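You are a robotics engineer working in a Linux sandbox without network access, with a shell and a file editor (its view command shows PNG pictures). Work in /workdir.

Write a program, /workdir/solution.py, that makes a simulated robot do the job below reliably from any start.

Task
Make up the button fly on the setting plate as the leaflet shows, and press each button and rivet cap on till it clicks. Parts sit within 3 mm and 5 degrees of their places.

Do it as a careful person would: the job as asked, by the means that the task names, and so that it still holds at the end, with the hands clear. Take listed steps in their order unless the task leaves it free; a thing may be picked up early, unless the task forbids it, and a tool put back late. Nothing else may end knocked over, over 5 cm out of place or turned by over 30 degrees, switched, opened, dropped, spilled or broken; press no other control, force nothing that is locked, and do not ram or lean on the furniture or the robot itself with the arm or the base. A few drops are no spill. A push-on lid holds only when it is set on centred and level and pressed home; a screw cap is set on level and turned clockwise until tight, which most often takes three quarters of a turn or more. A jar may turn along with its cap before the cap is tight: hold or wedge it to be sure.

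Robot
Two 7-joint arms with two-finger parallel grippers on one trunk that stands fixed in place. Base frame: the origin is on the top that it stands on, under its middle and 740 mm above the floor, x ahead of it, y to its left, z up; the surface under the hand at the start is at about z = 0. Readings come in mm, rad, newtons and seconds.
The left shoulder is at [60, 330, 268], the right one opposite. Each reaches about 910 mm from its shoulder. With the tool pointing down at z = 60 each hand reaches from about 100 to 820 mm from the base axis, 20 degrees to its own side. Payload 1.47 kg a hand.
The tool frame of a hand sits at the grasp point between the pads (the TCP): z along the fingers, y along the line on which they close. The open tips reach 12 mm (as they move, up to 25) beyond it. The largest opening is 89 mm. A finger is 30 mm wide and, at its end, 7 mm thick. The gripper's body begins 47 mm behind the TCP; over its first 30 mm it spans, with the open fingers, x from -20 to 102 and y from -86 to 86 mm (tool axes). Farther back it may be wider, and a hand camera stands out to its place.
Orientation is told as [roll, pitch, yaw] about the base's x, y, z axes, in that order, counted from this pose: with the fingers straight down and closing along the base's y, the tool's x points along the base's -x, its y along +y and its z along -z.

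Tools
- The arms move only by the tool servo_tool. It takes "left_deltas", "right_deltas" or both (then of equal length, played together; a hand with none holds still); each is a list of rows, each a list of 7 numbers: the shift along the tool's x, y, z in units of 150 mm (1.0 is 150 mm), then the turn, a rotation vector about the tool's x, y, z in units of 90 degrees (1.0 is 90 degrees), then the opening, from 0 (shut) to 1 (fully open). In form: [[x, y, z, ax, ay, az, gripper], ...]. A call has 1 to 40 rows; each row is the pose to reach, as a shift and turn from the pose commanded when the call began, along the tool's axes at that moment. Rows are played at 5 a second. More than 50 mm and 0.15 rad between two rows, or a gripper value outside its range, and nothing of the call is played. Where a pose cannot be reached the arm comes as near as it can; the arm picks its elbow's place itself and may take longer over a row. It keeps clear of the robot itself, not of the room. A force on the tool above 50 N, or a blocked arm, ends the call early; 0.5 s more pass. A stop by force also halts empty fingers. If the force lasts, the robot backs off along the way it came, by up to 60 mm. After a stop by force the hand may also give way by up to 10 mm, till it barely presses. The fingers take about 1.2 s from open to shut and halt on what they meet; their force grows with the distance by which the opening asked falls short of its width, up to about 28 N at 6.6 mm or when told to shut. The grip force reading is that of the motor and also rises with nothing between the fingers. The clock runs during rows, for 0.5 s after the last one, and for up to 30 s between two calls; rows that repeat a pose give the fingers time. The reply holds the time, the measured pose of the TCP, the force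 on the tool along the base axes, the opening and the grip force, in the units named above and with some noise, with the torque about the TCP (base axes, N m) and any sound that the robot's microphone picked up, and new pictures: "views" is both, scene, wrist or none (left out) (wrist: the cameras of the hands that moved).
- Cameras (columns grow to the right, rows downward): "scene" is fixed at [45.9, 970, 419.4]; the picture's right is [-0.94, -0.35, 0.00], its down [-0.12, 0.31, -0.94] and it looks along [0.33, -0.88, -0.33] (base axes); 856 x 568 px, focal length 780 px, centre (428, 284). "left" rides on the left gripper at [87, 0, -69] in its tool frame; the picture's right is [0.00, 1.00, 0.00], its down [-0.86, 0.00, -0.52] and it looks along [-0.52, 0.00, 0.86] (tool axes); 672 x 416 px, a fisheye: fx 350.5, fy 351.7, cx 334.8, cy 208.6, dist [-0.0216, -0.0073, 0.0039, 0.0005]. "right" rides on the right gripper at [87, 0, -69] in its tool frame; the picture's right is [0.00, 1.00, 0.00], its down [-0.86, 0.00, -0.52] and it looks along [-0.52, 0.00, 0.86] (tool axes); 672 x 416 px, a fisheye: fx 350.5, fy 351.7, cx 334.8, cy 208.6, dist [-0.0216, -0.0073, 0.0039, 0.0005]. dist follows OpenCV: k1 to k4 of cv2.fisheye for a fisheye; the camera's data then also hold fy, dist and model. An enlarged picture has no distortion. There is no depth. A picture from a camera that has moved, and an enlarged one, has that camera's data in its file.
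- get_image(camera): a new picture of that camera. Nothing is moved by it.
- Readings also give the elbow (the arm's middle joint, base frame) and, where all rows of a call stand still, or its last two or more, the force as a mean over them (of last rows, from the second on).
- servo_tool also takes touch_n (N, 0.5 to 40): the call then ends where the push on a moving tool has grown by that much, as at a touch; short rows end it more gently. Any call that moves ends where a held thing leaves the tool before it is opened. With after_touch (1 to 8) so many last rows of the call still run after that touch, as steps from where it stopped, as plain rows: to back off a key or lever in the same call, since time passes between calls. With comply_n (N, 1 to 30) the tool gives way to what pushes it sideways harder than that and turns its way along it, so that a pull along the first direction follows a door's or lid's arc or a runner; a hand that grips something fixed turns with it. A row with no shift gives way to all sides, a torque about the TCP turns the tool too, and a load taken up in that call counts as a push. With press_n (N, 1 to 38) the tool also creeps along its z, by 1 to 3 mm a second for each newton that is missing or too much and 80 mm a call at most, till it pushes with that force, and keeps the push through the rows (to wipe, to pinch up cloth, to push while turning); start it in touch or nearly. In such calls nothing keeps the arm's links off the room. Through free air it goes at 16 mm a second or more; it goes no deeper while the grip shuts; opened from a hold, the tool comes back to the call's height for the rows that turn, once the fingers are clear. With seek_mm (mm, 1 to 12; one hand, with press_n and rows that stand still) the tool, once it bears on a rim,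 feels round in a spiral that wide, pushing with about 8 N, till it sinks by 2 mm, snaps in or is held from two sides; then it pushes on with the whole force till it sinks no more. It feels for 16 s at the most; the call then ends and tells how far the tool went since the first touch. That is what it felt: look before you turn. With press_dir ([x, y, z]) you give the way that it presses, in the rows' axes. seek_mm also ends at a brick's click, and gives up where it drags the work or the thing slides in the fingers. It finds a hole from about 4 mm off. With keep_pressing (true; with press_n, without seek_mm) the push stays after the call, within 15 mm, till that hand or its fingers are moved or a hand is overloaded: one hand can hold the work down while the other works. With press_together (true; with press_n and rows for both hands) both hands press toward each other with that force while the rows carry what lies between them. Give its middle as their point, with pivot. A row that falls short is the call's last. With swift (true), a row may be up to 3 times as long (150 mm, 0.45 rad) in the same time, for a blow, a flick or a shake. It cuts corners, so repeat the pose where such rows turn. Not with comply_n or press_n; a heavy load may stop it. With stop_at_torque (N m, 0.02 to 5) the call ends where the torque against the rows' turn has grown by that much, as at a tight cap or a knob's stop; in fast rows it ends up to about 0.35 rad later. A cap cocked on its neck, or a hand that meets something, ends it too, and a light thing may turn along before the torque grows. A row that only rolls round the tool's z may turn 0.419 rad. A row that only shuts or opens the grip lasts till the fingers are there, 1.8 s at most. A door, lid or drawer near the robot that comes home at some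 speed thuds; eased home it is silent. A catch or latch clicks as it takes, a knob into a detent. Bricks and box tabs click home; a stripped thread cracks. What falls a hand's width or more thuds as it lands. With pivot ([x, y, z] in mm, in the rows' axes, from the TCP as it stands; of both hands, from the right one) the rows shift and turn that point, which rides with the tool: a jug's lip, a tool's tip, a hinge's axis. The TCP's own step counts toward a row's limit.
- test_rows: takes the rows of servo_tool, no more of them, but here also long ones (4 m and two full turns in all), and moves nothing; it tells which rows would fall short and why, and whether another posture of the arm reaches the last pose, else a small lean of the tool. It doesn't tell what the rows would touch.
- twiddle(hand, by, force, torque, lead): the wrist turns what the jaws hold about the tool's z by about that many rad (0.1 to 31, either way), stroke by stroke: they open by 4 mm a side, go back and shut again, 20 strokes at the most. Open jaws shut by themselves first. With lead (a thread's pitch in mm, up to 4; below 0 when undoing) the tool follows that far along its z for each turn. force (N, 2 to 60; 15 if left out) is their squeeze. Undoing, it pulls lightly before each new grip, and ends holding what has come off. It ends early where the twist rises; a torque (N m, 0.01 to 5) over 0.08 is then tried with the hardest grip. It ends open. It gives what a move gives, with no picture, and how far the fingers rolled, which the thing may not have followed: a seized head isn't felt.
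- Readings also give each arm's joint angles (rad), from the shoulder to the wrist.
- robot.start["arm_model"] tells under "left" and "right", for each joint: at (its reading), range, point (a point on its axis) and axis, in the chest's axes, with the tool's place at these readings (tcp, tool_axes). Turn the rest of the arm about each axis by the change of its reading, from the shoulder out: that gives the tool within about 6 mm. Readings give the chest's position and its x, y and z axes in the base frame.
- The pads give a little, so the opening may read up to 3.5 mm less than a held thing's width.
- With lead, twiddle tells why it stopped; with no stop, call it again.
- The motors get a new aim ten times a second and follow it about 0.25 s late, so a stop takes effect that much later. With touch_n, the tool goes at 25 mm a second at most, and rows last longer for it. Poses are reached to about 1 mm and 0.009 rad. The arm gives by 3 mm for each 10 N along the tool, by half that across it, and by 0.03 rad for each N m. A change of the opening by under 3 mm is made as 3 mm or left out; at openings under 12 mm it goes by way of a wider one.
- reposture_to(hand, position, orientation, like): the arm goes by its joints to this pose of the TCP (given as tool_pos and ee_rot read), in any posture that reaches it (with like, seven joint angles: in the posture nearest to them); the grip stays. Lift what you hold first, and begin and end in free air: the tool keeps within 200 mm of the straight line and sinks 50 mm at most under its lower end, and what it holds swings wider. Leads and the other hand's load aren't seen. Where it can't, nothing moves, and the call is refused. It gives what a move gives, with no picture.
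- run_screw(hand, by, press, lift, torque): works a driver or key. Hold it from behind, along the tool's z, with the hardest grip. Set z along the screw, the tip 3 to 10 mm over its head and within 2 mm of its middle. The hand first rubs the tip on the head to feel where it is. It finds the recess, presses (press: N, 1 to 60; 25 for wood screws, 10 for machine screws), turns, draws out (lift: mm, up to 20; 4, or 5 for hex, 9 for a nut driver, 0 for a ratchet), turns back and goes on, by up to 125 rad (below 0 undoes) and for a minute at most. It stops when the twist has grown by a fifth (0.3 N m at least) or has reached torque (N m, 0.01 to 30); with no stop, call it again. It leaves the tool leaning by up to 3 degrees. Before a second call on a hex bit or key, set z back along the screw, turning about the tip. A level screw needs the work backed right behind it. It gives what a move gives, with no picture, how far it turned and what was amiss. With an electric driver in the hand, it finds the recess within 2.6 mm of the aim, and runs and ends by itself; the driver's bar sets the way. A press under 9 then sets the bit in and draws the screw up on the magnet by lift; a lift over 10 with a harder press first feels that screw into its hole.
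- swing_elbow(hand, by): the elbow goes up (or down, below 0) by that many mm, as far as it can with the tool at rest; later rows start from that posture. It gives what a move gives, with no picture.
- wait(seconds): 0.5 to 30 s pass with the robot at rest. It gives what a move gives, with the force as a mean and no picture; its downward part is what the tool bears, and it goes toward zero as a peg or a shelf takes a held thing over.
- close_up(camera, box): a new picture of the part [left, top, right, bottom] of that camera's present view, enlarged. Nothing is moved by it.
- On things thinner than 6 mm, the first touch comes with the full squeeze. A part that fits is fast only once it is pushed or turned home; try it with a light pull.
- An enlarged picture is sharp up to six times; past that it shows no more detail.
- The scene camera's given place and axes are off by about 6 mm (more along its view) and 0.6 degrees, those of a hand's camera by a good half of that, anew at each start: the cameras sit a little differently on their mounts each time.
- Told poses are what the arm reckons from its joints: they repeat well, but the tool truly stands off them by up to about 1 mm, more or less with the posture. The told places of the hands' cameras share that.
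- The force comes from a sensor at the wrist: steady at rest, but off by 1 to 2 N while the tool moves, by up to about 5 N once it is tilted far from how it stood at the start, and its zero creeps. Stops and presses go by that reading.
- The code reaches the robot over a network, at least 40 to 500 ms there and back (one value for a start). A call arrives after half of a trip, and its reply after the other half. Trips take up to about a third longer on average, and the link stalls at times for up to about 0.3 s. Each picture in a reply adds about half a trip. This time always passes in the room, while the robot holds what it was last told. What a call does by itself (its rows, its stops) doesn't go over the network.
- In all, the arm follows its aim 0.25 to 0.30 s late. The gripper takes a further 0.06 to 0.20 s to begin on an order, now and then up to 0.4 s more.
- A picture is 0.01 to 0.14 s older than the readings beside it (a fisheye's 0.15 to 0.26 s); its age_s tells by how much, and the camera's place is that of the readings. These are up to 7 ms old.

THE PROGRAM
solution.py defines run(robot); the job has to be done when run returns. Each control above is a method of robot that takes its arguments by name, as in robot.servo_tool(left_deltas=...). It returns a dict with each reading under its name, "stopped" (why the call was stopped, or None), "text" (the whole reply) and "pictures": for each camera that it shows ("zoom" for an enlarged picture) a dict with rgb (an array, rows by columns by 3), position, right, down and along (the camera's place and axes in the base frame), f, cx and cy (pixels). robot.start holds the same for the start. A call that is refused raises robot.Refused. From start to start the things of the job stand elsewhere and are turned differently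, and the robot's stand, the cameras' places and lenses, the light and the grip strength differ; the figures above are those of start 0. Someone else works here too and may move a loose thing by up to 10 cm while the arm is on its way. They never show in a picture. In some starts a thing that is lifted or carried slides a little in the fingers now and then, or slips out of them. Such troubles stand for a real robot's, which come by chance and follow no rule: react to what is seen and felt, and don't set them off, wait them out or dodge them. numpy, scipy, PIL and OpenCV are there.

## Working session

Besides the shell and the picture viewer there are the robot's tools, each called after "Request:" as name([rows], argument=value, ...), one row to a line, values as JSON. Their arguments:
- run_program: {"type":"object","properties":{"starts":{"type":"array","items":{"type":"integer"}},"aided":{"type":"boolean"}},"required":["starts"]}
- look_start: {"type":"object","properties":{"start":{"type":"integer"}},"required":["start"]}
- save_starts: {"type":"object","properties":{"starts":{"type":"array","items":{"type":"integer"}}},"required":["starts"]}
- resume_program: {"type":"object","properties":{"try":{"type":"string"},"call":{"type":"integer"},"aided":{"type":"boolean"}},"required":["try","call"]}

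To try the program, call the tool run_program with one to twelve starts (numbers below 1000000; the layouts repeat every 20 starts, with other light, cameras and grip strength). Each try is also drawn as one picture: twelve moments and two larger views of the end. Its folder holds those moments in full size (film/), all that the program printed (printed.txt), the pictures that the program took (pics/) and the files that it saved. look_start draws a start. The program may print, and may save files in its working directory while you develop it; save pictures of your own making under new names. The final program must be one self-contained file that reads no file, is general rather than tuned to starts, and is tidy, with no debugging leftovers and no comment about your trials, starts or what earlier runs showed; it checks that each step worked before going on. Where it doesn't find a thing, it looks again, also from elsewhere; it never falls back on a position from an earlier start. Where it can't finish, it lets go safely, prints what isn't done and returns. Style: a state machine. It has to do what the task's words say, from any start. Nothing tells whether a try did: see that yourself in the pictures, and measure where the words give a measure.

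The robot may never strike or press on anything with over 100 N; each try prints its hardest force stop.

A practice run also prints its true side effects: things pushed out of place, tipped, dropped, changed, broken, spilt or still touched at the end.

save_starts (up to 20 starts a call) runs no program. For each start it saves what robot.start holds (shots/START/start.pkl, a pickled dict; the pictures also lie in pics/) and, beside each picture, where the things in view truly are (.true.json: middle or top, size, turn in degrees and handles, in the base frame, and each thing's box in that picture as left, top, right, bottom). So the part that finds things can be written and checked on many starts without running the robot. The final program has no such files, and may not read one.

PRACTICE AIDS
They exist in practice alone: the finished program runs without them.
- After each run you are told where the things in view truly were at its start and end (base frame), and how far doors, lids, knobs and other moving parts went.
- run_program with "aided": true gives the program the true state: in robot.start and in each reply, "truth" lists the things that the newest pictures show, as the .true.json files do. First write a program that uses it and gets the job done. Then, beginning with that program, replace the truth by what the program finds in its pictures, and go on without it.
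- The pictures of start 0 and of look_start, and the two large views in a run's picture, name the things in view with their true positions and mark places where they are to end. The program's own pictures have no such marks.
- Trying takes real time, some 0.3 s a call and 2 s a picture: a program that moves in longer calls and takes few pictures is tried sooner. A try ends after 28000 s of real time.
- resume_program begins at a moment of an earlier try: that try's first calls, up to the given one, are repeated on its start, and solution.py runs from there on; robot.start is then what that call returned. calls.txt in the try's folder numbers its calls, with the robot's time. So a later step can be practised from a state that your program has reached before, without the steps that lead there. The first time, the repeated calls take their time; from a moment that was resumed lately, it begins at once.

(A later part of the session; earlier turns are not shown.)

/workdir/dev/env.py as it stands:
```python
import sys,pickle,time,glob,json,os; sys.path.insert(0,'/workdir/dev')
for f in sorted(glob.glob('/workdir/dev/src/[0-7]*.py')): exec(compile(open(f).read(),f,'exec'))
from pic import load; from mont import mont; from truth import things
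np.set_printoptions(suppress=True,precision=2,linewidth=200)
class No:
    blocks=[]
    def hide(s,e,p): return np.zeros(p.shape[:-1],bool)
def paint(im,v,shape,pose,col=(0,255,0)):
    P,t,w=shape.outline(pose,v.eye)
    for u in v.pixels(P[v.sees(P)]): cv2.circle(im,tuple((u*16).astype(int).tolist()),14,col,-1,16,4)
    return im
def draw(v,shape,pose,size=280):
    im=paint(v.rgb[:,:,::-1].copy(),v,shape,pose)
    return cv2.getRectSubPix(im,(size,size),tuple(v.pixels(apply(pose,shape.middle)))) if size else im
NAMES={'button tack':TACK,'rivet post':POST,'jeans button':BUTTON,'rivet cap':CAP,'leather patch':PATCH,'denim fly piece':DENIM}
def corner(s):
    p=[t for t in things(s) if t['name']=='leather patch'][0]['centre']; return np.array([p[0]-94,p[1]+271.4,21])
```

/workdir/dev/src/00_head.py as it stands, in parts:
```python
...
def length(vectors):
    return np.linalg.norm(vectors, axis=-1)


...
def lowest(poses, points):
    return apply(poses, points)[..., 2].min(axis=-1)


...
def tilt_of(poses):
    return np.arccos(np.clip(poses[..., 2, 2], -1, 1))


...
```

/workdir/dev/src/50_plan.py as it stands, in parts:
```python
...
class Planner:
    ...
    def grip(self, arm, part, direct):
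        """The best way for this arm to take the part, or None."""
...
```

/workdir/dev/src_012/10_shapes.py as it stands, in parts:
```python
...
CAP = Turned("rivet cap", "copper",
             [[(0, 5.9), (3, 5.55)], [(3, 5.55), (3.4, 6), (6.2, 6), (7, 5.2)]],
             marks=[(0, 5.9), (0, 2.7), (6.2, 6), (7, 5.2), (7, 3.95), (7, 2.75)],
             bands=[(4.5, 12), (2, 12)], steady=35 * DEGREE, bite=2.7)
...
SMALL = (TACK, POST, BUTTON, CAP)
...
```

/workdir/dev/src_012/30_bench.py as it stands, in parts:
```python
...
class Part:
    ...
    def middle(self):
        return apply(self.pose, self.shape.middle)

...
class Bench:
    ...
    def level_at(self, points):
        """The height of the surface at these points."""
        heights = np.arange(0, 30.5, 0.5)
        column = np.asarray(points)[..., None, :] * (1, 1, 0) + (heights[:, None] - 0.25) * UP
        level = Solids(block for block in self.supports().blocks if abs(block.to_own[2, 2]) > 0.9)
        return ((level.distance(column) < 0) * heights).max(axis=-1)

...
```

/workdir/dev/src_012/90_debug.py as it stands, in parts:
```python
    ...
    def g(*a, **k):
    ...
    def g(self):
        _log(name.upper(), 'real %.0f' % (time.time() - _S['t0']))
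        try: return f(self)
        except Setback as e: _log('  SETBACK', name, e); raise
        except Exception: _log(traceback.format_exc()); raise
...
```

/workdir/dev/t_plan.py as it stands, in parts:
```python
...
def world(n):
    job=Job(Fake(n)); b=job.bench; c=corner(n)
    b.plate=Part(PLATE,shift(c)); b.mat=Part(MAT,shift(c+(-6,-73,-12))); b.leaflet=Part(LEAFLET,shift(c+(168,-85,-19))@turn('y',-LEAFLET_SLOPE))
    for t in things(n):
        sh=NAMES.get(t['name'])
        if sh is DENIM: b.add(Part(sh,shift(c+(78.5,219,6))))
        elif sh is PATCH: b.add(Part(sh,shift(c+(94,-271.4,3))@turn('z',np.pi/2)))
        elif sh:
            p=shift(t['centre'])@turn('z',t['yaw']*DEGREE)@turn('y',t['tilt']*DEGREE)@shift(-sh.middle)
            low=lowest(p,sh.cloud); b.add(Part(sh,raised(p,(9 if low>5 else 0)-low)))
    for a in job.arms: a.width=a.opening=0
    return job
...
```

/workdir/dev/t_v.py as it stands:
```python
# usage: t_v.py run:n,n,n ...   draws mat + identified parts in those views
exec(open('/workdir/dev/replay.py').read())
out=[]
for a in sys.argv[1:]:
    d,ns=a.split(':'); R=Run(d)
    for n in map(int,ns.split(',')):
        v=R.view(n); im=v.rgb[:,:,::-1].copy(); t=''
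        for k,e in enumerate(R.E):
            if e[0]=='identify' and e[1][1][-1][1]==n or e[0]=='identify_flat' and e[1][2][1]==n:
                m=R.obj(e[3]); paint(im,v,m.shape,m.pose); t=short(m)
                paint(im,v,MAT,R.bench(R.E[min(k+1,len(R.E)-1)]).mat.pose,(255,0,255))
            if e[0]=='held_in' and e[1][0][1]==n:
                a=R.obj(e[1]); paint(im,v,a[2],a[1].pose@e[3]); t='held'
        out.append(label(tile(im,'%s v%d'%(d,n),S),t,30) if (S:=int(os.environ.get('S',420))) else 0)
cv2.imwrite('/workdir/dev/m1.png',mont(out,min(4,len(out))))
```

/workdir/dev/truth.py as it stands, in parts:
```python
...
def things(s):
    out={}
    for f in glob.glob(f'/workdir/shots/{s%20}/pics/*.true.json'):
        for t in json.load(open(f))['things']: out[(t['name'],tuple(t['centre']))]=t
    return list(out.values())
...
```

```bash
cd /workdir/dev; sed -i 's/(9 if low>5 else 0)-low/b.level_at(np.array(t["centre"],float))-low/' t_plan.py; (python t_plan.py 2 4 6 11 > p1.txt &  python t_plan.py 14 15 16 18 > p2.txt; wait); cat p1.txt p2.txt | grep -v -E "overview" | tr ',' '\n' | grep -E "start|\*|NOGRIP|SETB" | tr '\n' ' ' | cut -c1-1500; echo; sed -n '/def find_spots/,/^def find_sw/p;/^class View/,/^def /p' src/20_vision.py
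```

```text
start 2 [[438.0  tonR*180>92 56/35/3  tonR*52>1 18/1/4  NOGRIP rivet cap [[435.0 start 4 [[416.0  NOGRIP rivet cap [[206.0 start 6 [[444.0  ackL*0>1 18/1/2  NOGRIP rivet post [[474.0  NOGRIP rivet cap [[385.0 start 11 [[435.0  NOGRIP button [[517.0  NOGRIP rivet cap [[519.0 start 14 [[463.0  tonL*12>2 19/1/2  NOGRIP button [[153.0 start 15 [[386.0  NOGRIP tack [[278.0 start 16 [[383.0  ackL*0>1 19/1/2  NOGRIP rivet cap [[398.0 start 18 [[406.0  NOGRIP rivet cap [[514.0 

class View:
    """A picture, the camera's pose, and the solids that may hide things in it.

    Colours are kept as logarithms (brightness, red over green, green over blue), so that
    differences between them do not depend on the light.
    """

    def __init__(self, picture, camera, screens):
        self.lens = {key: picture.get(key) for key in ("model", "dist", "f", "fy", "cx", "cy")}
        self.camera, self.eye, self.screens = camera, camera[:3, 3], screens
        red, green, blue = np.log(np.asarray(picture["rgb"], np.float32) + 14).transpose(2, 0, 1)
        self.colours = np.dstack([(red + green + blue) / 3, red - green, green - blue])

    def pixels(self, points):
        return pixels_of(self.lens, apply(inverse(self.camera), points))

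    def grain(self, point):
        """The size of a pixel at this point."""
        return length(point - self.eye) / self.lens["f"]

    def frames(self, points, margin=2):
        """Whether the points fall in the picture, short of a fisheye's dark corners."""
        pixels = self.pixels(points)
        size = np.array(self.colours.shape[1::-1])
        return (((pixels >= margin) & (pixels < size - margin)).all(axis=-1)
                & (unit(points - self.eye) @ self.camera[:3, 2] > 0.55))

    def sees(self, points, margin=2):
        return self.frames(points, margin) & ~self.screens.hide(self.eye, points)

    def sample(self, points, blur):
        """The colours at a two-dimensional array of points, blurred by so many pixels."""
        pixels = self.pixels(points).astype(np.float32)
        size = np.array(self.colours.shape[1::-1])
        low = np.clip(pixels.min(axis=(0, 1)) - 3 * blur - 1, 0, size - 2).astype(int)
        high = np.clip(pixels.max(axis=(0, 1)) + 3 * blur + 2, low + 2, size).astype(int)
        crop = cv2.GaussianBlur(self.colours[low[1]:high[1], low[0]:high[0]], (0, 0), blur)
        return cv2.remap(crop, pixels - low.astype(np.float32), None, cv2.INTER_LINEAR,
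                         borderMode=cv2.BORDER_REPLICATE)

    def edge_field(self, points):
        """On a square grid of points: how clear an edge is (0 to 1) and, as the complex
        number's angle, twice the angle at which it runs."""
        middle = points.mean(axis=(0, 1))
        stride = length(points[1, 0] - points[0, 0]) / self.grain(middle)
        first, second = np.gradient(self.sample(points, max(0.6, stride / 2)), axis=(0, 1))
        energy = (first ** 2 + second ** 2).sum(axis=2) + (0.03 * min(1, stride)) ** 2
        return (-((first + 1j * second) ** 2).sum(axis=2) / energy).astype(np.complex64)

    def edge_gaps(self, points, normals, window):
        """How far along its normal each point is from an edge nearby that runs the same way,
        and how sure that is."""
        grain = self.grain(points.mean(axis=0))
        blur = max(0.7, 0.07 / grain, window / grain / 6)
        step = blur * grain * 0.7
        offsets = spread(3 * window + 2 * step, step)
        lines = points[:, None] + offsets[:, None] * normals[:, None]
        aside = 1.5 * step * unit(np.cross(normals, points - self.eye))[:, None]
        left, right = np.split(self.sample(np.vstack([lines + aside, lines - aside]), blur), 2)
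        colours = (left + right) / 2
        slope = length(colours[:, 2:] - colours[:, :-2])
        before, here, after = slope[:, :-2], slope[:, 1:-1], slope[:, 2:]
        bend = np.minimum(before - 2 * here + after, -1e-6)
        gaps = offsets[2:-2] + step * np.clip((before - after) / (2 * bend), -1, 1)
        askew = length(left - right)[:, 2:-2] / (here + 1e-6)
        near = np.exp(-0.5 * (gaps / window) ** 2 - 2 * askew ** 2) * (here > before) * (here >= after)
        votes = (near * here) ** 2
        gap = (votes * gaps).sum(axis=1) / (votes.sum(axis=1) + 1e-12)
        faint = 0.012 + 2 * np.quantile(slope, 0.25)
        return gap, (near * here ** 2 / (here ** 2 + min(faint, 0.04) ** 2)).max(axis=1)


class Match:
    """A fitted pose, the share of the outline found in the last view, and the weight of all
    the outline that was found less that of the outline that was missed."""

    def __init__(self, shape, pose, share, evidence):
        self.shape, self.pose, self.share, self.evidence = shape, pose, share, evidence
        self.middle = apply(pose, shape.middle)


def fit(shape, pose, views, slack, capture, axes=np.eye(3), slips=()):
def find_spots(view, points):
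    """Small compact marks on a 1 mm grid of points, as (strength, point)."""
    colours = view.sample(points, 0.9)
    kernels = [line_kernel(angle, 31) for angle in full_turn(12) / 2]
    standing_out = np.zeros_like(colours)
    for signed in (colours, -colours):
        ground = np.max([cv2.morphologyEx(signed, cv2.MORPH_OPEN, k) for k in kernels], axis=0)
        standing_out += signed - ground
    strength = cv2.GaussianBlur(length(standing_out), (0, 0), 3)
    strength -= cv2.GaussianBlur(np.minimum(strength, 2 * np.median(strength)), (0, 0), 15)
    peaks = (strength == cv2.dilate(strength, np.ones((15, 15)))) & (strength > 0.05)
    return list(zip(strength[peaks], points[peaks]))


def metal_at(view, point):
    """What a small part at this point is made of, by its colour against its surroundings."""
    offsets = grid(spread(24, 0.5), spread(24, 0.5))
    colours = view.sample(point + offsets, 1.5)
    colours -= np.median(colours[length(offsets) > 14], axis=0)
    _, red, yellow = colours[length(offsets) < 8].T
    if np.mean((yellow > 0.5) & (yellow > 1.8 * red)) > 0.25:
        return "brass"
    return "copper" if np.mean((red > 0.4) & (red > yellow)) > 0.06 else "steel"


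def find_swatches(view, points, shape):
```

```bash
cd /workdir/dev; L=../runs/012_start28/log.txt; grep -n -E "identify \[\[ +[4-8][0-9]\.[0-9]* +-2[0-9][0-9]" $L | cut -c1-170 | head -14; n=$(grep -n "SETBACK approach the tack is no" $L | head -1 | cut -d: -f1); sed -n "$((n-7)),$((n))p" $L | cut -c1-230;  L=../runs/012_start36/log.txt; n=$(grep -n "read 0.0 mm" $L | head -1 | cut -d: -f1); sed -n "$((n-14)),$((n))p" $L | cut -c1-260
```

```text
83: 102.2      identify [[  57.43 -221.09    5.  ] [v35] steel] -> tack[  57.32 -223.45    6.  ]/0 s=0.88 e=40 (1.5s)
256: 247.9      identify [[  58.36 -223.76    5.  ] [v62] steel] -> tack[  57.76 -224.7     6.  ]/0 s=0.57 e=3 (0.3s)
303: 286.4      identify [[  60.13 -225.01    5.  ] [v76] steel] -> tack[  56.94 -225.24    6.  ]/0 s=0.63 e=12 (0.7s)
440: 411.8      identify [[  60.06 -225.67    5.  ] [v123] steel] -> tack[  57.15 -224.81    6.  ]/0 s=0.67 e=19 (0.3s)
497: 468.8      identify [[  59.64 -226.46    5.  ] [v144] steel] -> tack[  57.87 -223.37    6.  ]/0 s=0.61 e=23 (1.5s)
532: 509.1      identify [[  58.32 -222.58    5.  ] [v154] steel] -> tack[  57.61 -225.19    6.  ]/0 s=0.63 e=14 (0.3s)
672: 614.4      identify [[  58.87 -226.17    5.  ] [v206] steel] -> tack[  57.14 -224.78    6.  ]/0 s=0.66 e=14 (0.3s)
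869: 769.6      identify [[  60.05 -223.41    5.  ] [v269] steel] -> tack[  56.89 -224.95    6.  ]/0 s=0.90 e=31 (0.5s)
902: 793.7      identify [[  58.71 -225.58    5.  ] [v278] steel] -> tack[  57.26 -224.91    6.  ]/0 s=0.90 e=32 (0.3s)
936: 823.1      identify [[  58.66 -224.48    5.  ] [v287] steel] -> tack[  57.57 -225.06    6.  ]/0 s=0.59 e=9 (0.4s)
958: 841.5      identify [[  57.79 -220.2     5.  ] [v293] steel] -> tack[  57.61 -223.74    6.  ]/0 s=0.89 e=37 (0.3s)
988: 864.3      identify [[  57.32 -224.48    5.  ] [v301] steel] -> tack[  57.46 -224.67    6.  ]/0 s=0.97 e=43 (0.3s)
1025: 893.3      identify [[  58.24 -226.09    5.  ] [v311] steel] -> tack[  57.13 -224.78    6.  ]/0 s=0.93 e=34 (0.3s)
1055: 918.2      identify [[  58.79 -223.99    5.  ] [v319] steel] -> tack[  57.73 -224.91    6.  ]/0 s=0.64 e=14 (0.3s)
 359.3      _best_grip [[tack[310.29 -25.61  26.96]/169]] -> grip(left tack[310.29 -25.61  26.96]/169 direct=False w=12 cost=50.3 lean=14 inhand=[-9.32  0.   21.66] z[0.423 0.    0.906]) (4.1s)
 359.3 APPROACH real 613
 366.1         #232 repost left [330.09 -19.84  78.54] rot [-0.002, -0.253, -2.815] F [-0.1, 0.8, -0.7] w 14.8  q [ 0.87  0.22 -0.05  2.23  0.33  0.83  0.91] dq 0.05
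 367.4         #233 servo_ left [329.99 -19.74  78.34] rot [-0.002, -0.251, -2.817] F [0.0, 0.6, -0.5] w 19.9 
 367.4      identify [[310.29 -25.61  26.96] [v98 v99] steel [ 0.17  0.06 -0.98]] -> tack[315.6  -18.76  25.05]/110 s=0.07 e=3 (1.9s)
 367.4      identify [[315.6  -18.76  25.05] [v99] steel] -> tack[317.86 -21.64  26.73]/93 s=0.62 e=10 (1.4s)
 367.4      refit [tack[310.29 -25.61  26.96]/169 v99] -> False (3.3s)
 367.4   SETBACK approach the tack is no longer where it was
 370.1      is_seated [v91 seat] -> True (1.1s)
 370.1 TICK_OFF real 625
 370.1 CHOOSE real 625
 370.1      _best_grip [[tack[352.07 -67.34  15.  ]/0 tack[256.01 -90.12  15.  ]/0 tack[ 289.77 -272.17    6.  ]/0]] -> grip(left tack[352.07 -67.34  15.  ]/0 direct=True w=3 cost=0.3 lean=0 inhand=[ 9.    0.   28.45] z[-0. -0. -1.]) (0.8s)
 370.1 APPROACH real 626
 374.8         #198 repost left [346.16 -61.06  76.14] rot [0.002, -0.002, 2.532] F [0.2, 0.1, -0.1] w 14.7  q [ 0.92  0.27  0.02  2.17 -0.    0.7   0.33] dq 0.02
 376.9         #199 servo_ left [344.66 -62.16  76.04] rot [0.002, -0.003, 2.532] F [0.2, 0.1, -0.2] w 14.7 
 376.9      identify [[352.07 -67.34  15.  ] [v21 v92] steel [-0.  0.  1.]] -> tack[352.44 -67.04  15.  ]/0 s=0.83 e=24 (1.5s)
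 376.9      refit [tack[352.07 -67.34  15.  ]/0 v92] -> True (1.5s)
 376.9      _best_grip [[tack[352.44 -67.04  15.  ]/0]] -> grip(left tack[352.44 -67.04  15.  ]/0 direct=True w=3 cost=0.3 lean=0 inhand=[ 9.    0.   28.45] z[ 0. -0. -1.]) (0.7s)
 376.9 PICK real 633
 376.9           aim [345.08 -61.86  37.45] [0.0, 0.0, 2.528]
 382.1         #201 servo_ left [344.66 -61.96  36.84] rot [0.002, -0.003, 2.532] F [0.3, -0.2, 0.0] w 14.7 
 383.6         #202 servo_ left [344.76 -61.96  36.94] rot [0.002, -0.003, 2.524] F [0.4, -0.3, 0.1] w 0.0 
 383.6   SETBACK pick the fingers read 0.0 mm on the tack
```

```bash
cd /workdir/dev; L=../runs/012_start36/log.txt; n=$(grep -n "read 0.0 mm" $L | head -1 | cut -d: -f1); sed -n "$n,$((n+40))p" $L | grep -E "identify|_best" | cut -c1-200 | head -5; cat > t_ng.py <<'E'
exec(open('/workdir/dev/t_plan.py').read().split("if __name__")[0])
for n in (2,6,14,15):
    job=world(n); b=job.bench
    for p in b.loose:
        if p.shape in SMALL and tilt_of(p.pose)>0.3:
            print(n,p.shape.name,p.middle,lowest(p.pose,p.shape.cloud),b.level_at(p.middle),[t['centre'] for t in things(n) if length(np.array(t['centre'])[:2]-p.middle[:2])<1],[(g and round(g.cost)) for g in (job.planner.grip(a,p,False) for a in job.arms)])
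E
python t_ng.py; grep -n "level_at" t_plan.py | cut -c1-200; python t_v.py 012_start28:62,123,206,98,269,301
```

```text
 406.1      identify [[ 302.09 -138.96   14.  ] [v97] steel] -> tack[ 301.83 -138.4    15.  ]/0 s=0.97 e=43 (1.3s)
 406.1      identify [[282.7   46.39  26.  ] [v98] steel] -> tack[281.18  55.81  26.73]/159 s=0.42 e=-6 (0.9s)
 406.1      identify [[456.97 -92.94  29.  ] [v99] steel] -> tack[461.43 -91.67  27.73]/113 s=0.34 e=-13 (1.4s)
 406.1      identify [[280.74  15.17  26.  ] [v98] steel] -> tack[279.63  18.11  27.85]/81 s=0.60 e=5 (1.1s)
 406.1      identify [[281.72  28.41  26.  ] [v98] steel] -> tack[279.46  20.04  27.86]/81 s=0.43 e=-5 (0.8s)
2 button [138.  -56.    5.3] 0.0 0.0 [[138.0, -56.0, 5.0]] [56, 57]
2 rivet cap [ 435. -183.    6.] 0.0 0.0 [[435.0, -183.0, 6.0]] [None, None]
6 rivet post [474.    13.     2.85] 0.0 0.0 [[474.0, 13.0, 3.0]] [None, None]
6 rivet cap [ 385. -183.    6.] 0.0 0.0 [[385.0, -183.0, 6.0]] [None, None]
14 button [153.   -42.     6.98] 0.0 0.0 [[153.0, -42.0, 7.0]] [None, None]
15 tack [ 278.   -238.      8.42] 0.0 0.0 [[278.0, -238.0, 8.0]] [None, None]
17:            low=lowest(p,sh.cloud); b.add(Part(sh,raised(p,b.level_at(np.array(t["centre"],float))-low)))
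43:            end=pose@ih; m=apply(end,seat.shape.middle)*(1,1,0); m[2]=b.level_at(m)
```

View /workdir/dev/m1.png

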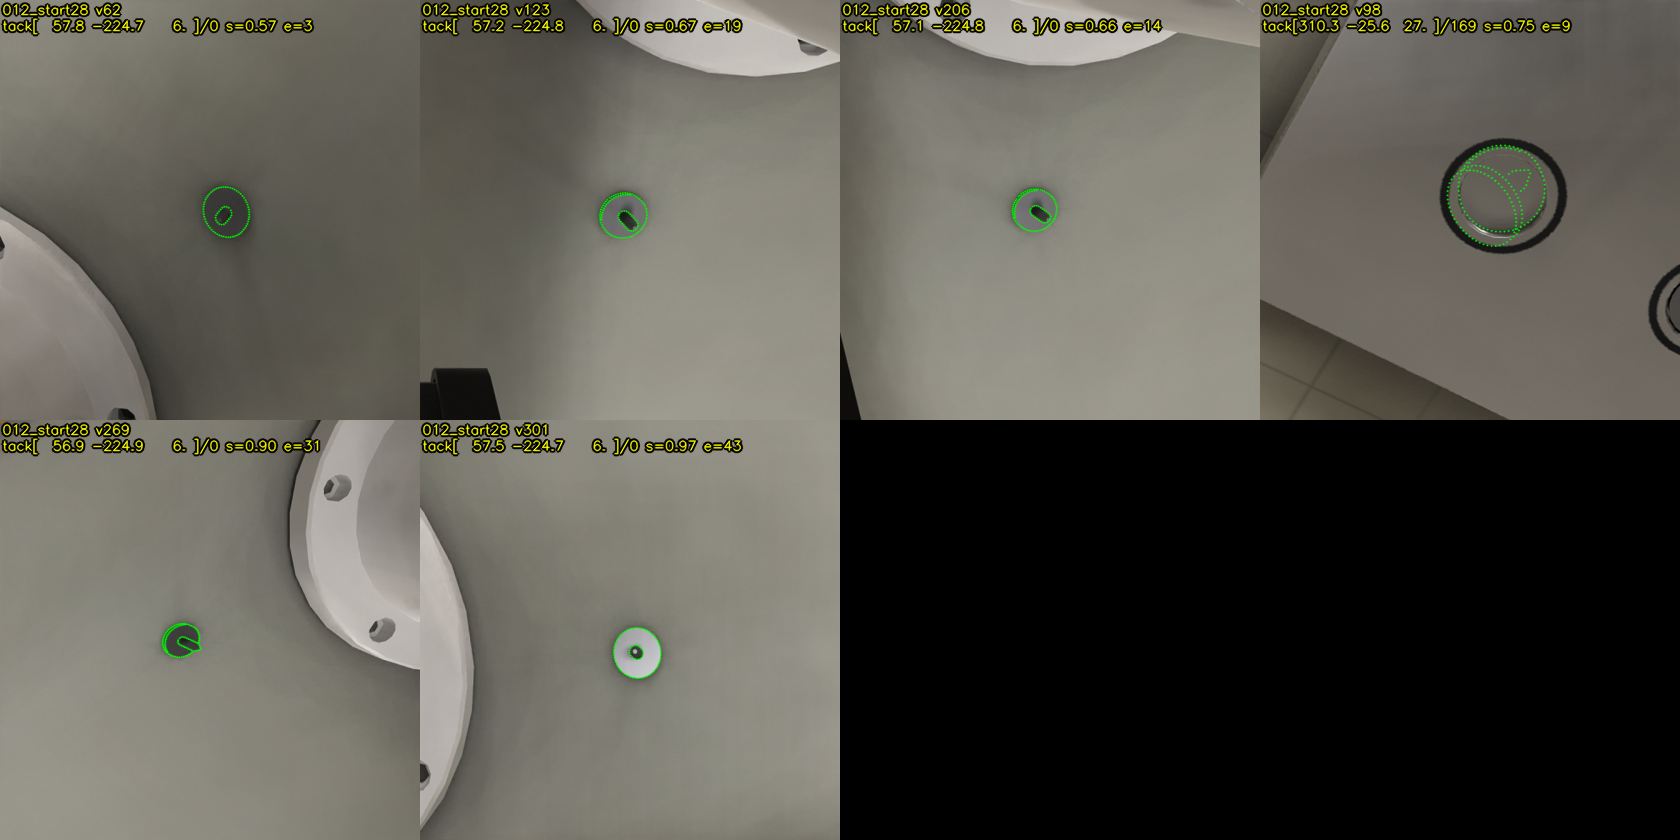

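```bash
cd /workdir/dev; mv src src_new; cp -r src_012 src; python t_ng.py; rm -r src; mv src_new src; cat > t_ng2.py <<'E'
exec(open('/workdir/dev/t_plan.py').read().split("if __name__")[0])
job=world(2); b=job.bench
p=[p for p in b.loose if p.shape is CAP and tilt_of(p.pose)>0.3][0]; print(p.pose)
def tr(fr,ev,arg):
    if fr.f_code.co_name=='grip':
        if ev=='return': L=fr.f_locals; print(fr.f_lineno,{k:(np.shape(v),np.isfinite(v).sum(),np.min(v),np.max(v)) for k,v in L.items() if k in('costs','efforts','gaps','keep','order') and np.size(v)})
        return tr
sys.settrace(tr); print(job.planner.grip(job.arms[0],p,False))
E
python t_ng2.py
```

```text
2 button [138.  -56.    5.3] 0.0 0.0 [[138.0, -56.0, 5.0]] [56, 56]
2 rivet cap [ 435. -183.    6.] 0.0 0.0 [[435.0, -183.0, 6.0]] [None, None]
6 rivet post [474.    13.     2.85] 0.0 0.0 [[474.0, 13.0, 3.0]] [None, None]
6 rivet cap [ 385. -183.    6.] 0.0 0.0 [[385.0, -183.0, 6.0]] [None, None]
14 button [153.   -42.     6.98] 0.0 0.0 [[153.0, -42.0, 7.0]] [None, None]
15 tack [ 278.   -238.      8.42] 0.0 0.0 [[278.0, -238.0, 8.0]] [None, None]
[[  -0.    -0.    -1.   438.5]
 [   0.    -1.     0.  -183. ]
 [  -1.     0.     0.     6. ]
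 [   0.     0.     0.     1. ]]
296 {'costs': ((35776,), np.int64(18408), np.float64(21.31443776083823), np.float64(inf)), 'keep': ((546624,), np.int64(546624), np.False_, np.True_), 'efforts': ((344,), np.int64(177), np.float64(1.2501592441154488), np.float64(inf)), 'order': ((18408,), np.int64(18408), np.int64(156), np.int64(35671)), 'gaps': ((8,), np.int64(8), np.float64(-18.898086773502428), np.float64(-15.712864205088863))}
None
```

```bash
cd /workdir/dev; ./build.sh 90_debug.py
```

```text
2066 /workdir/solution.py
```

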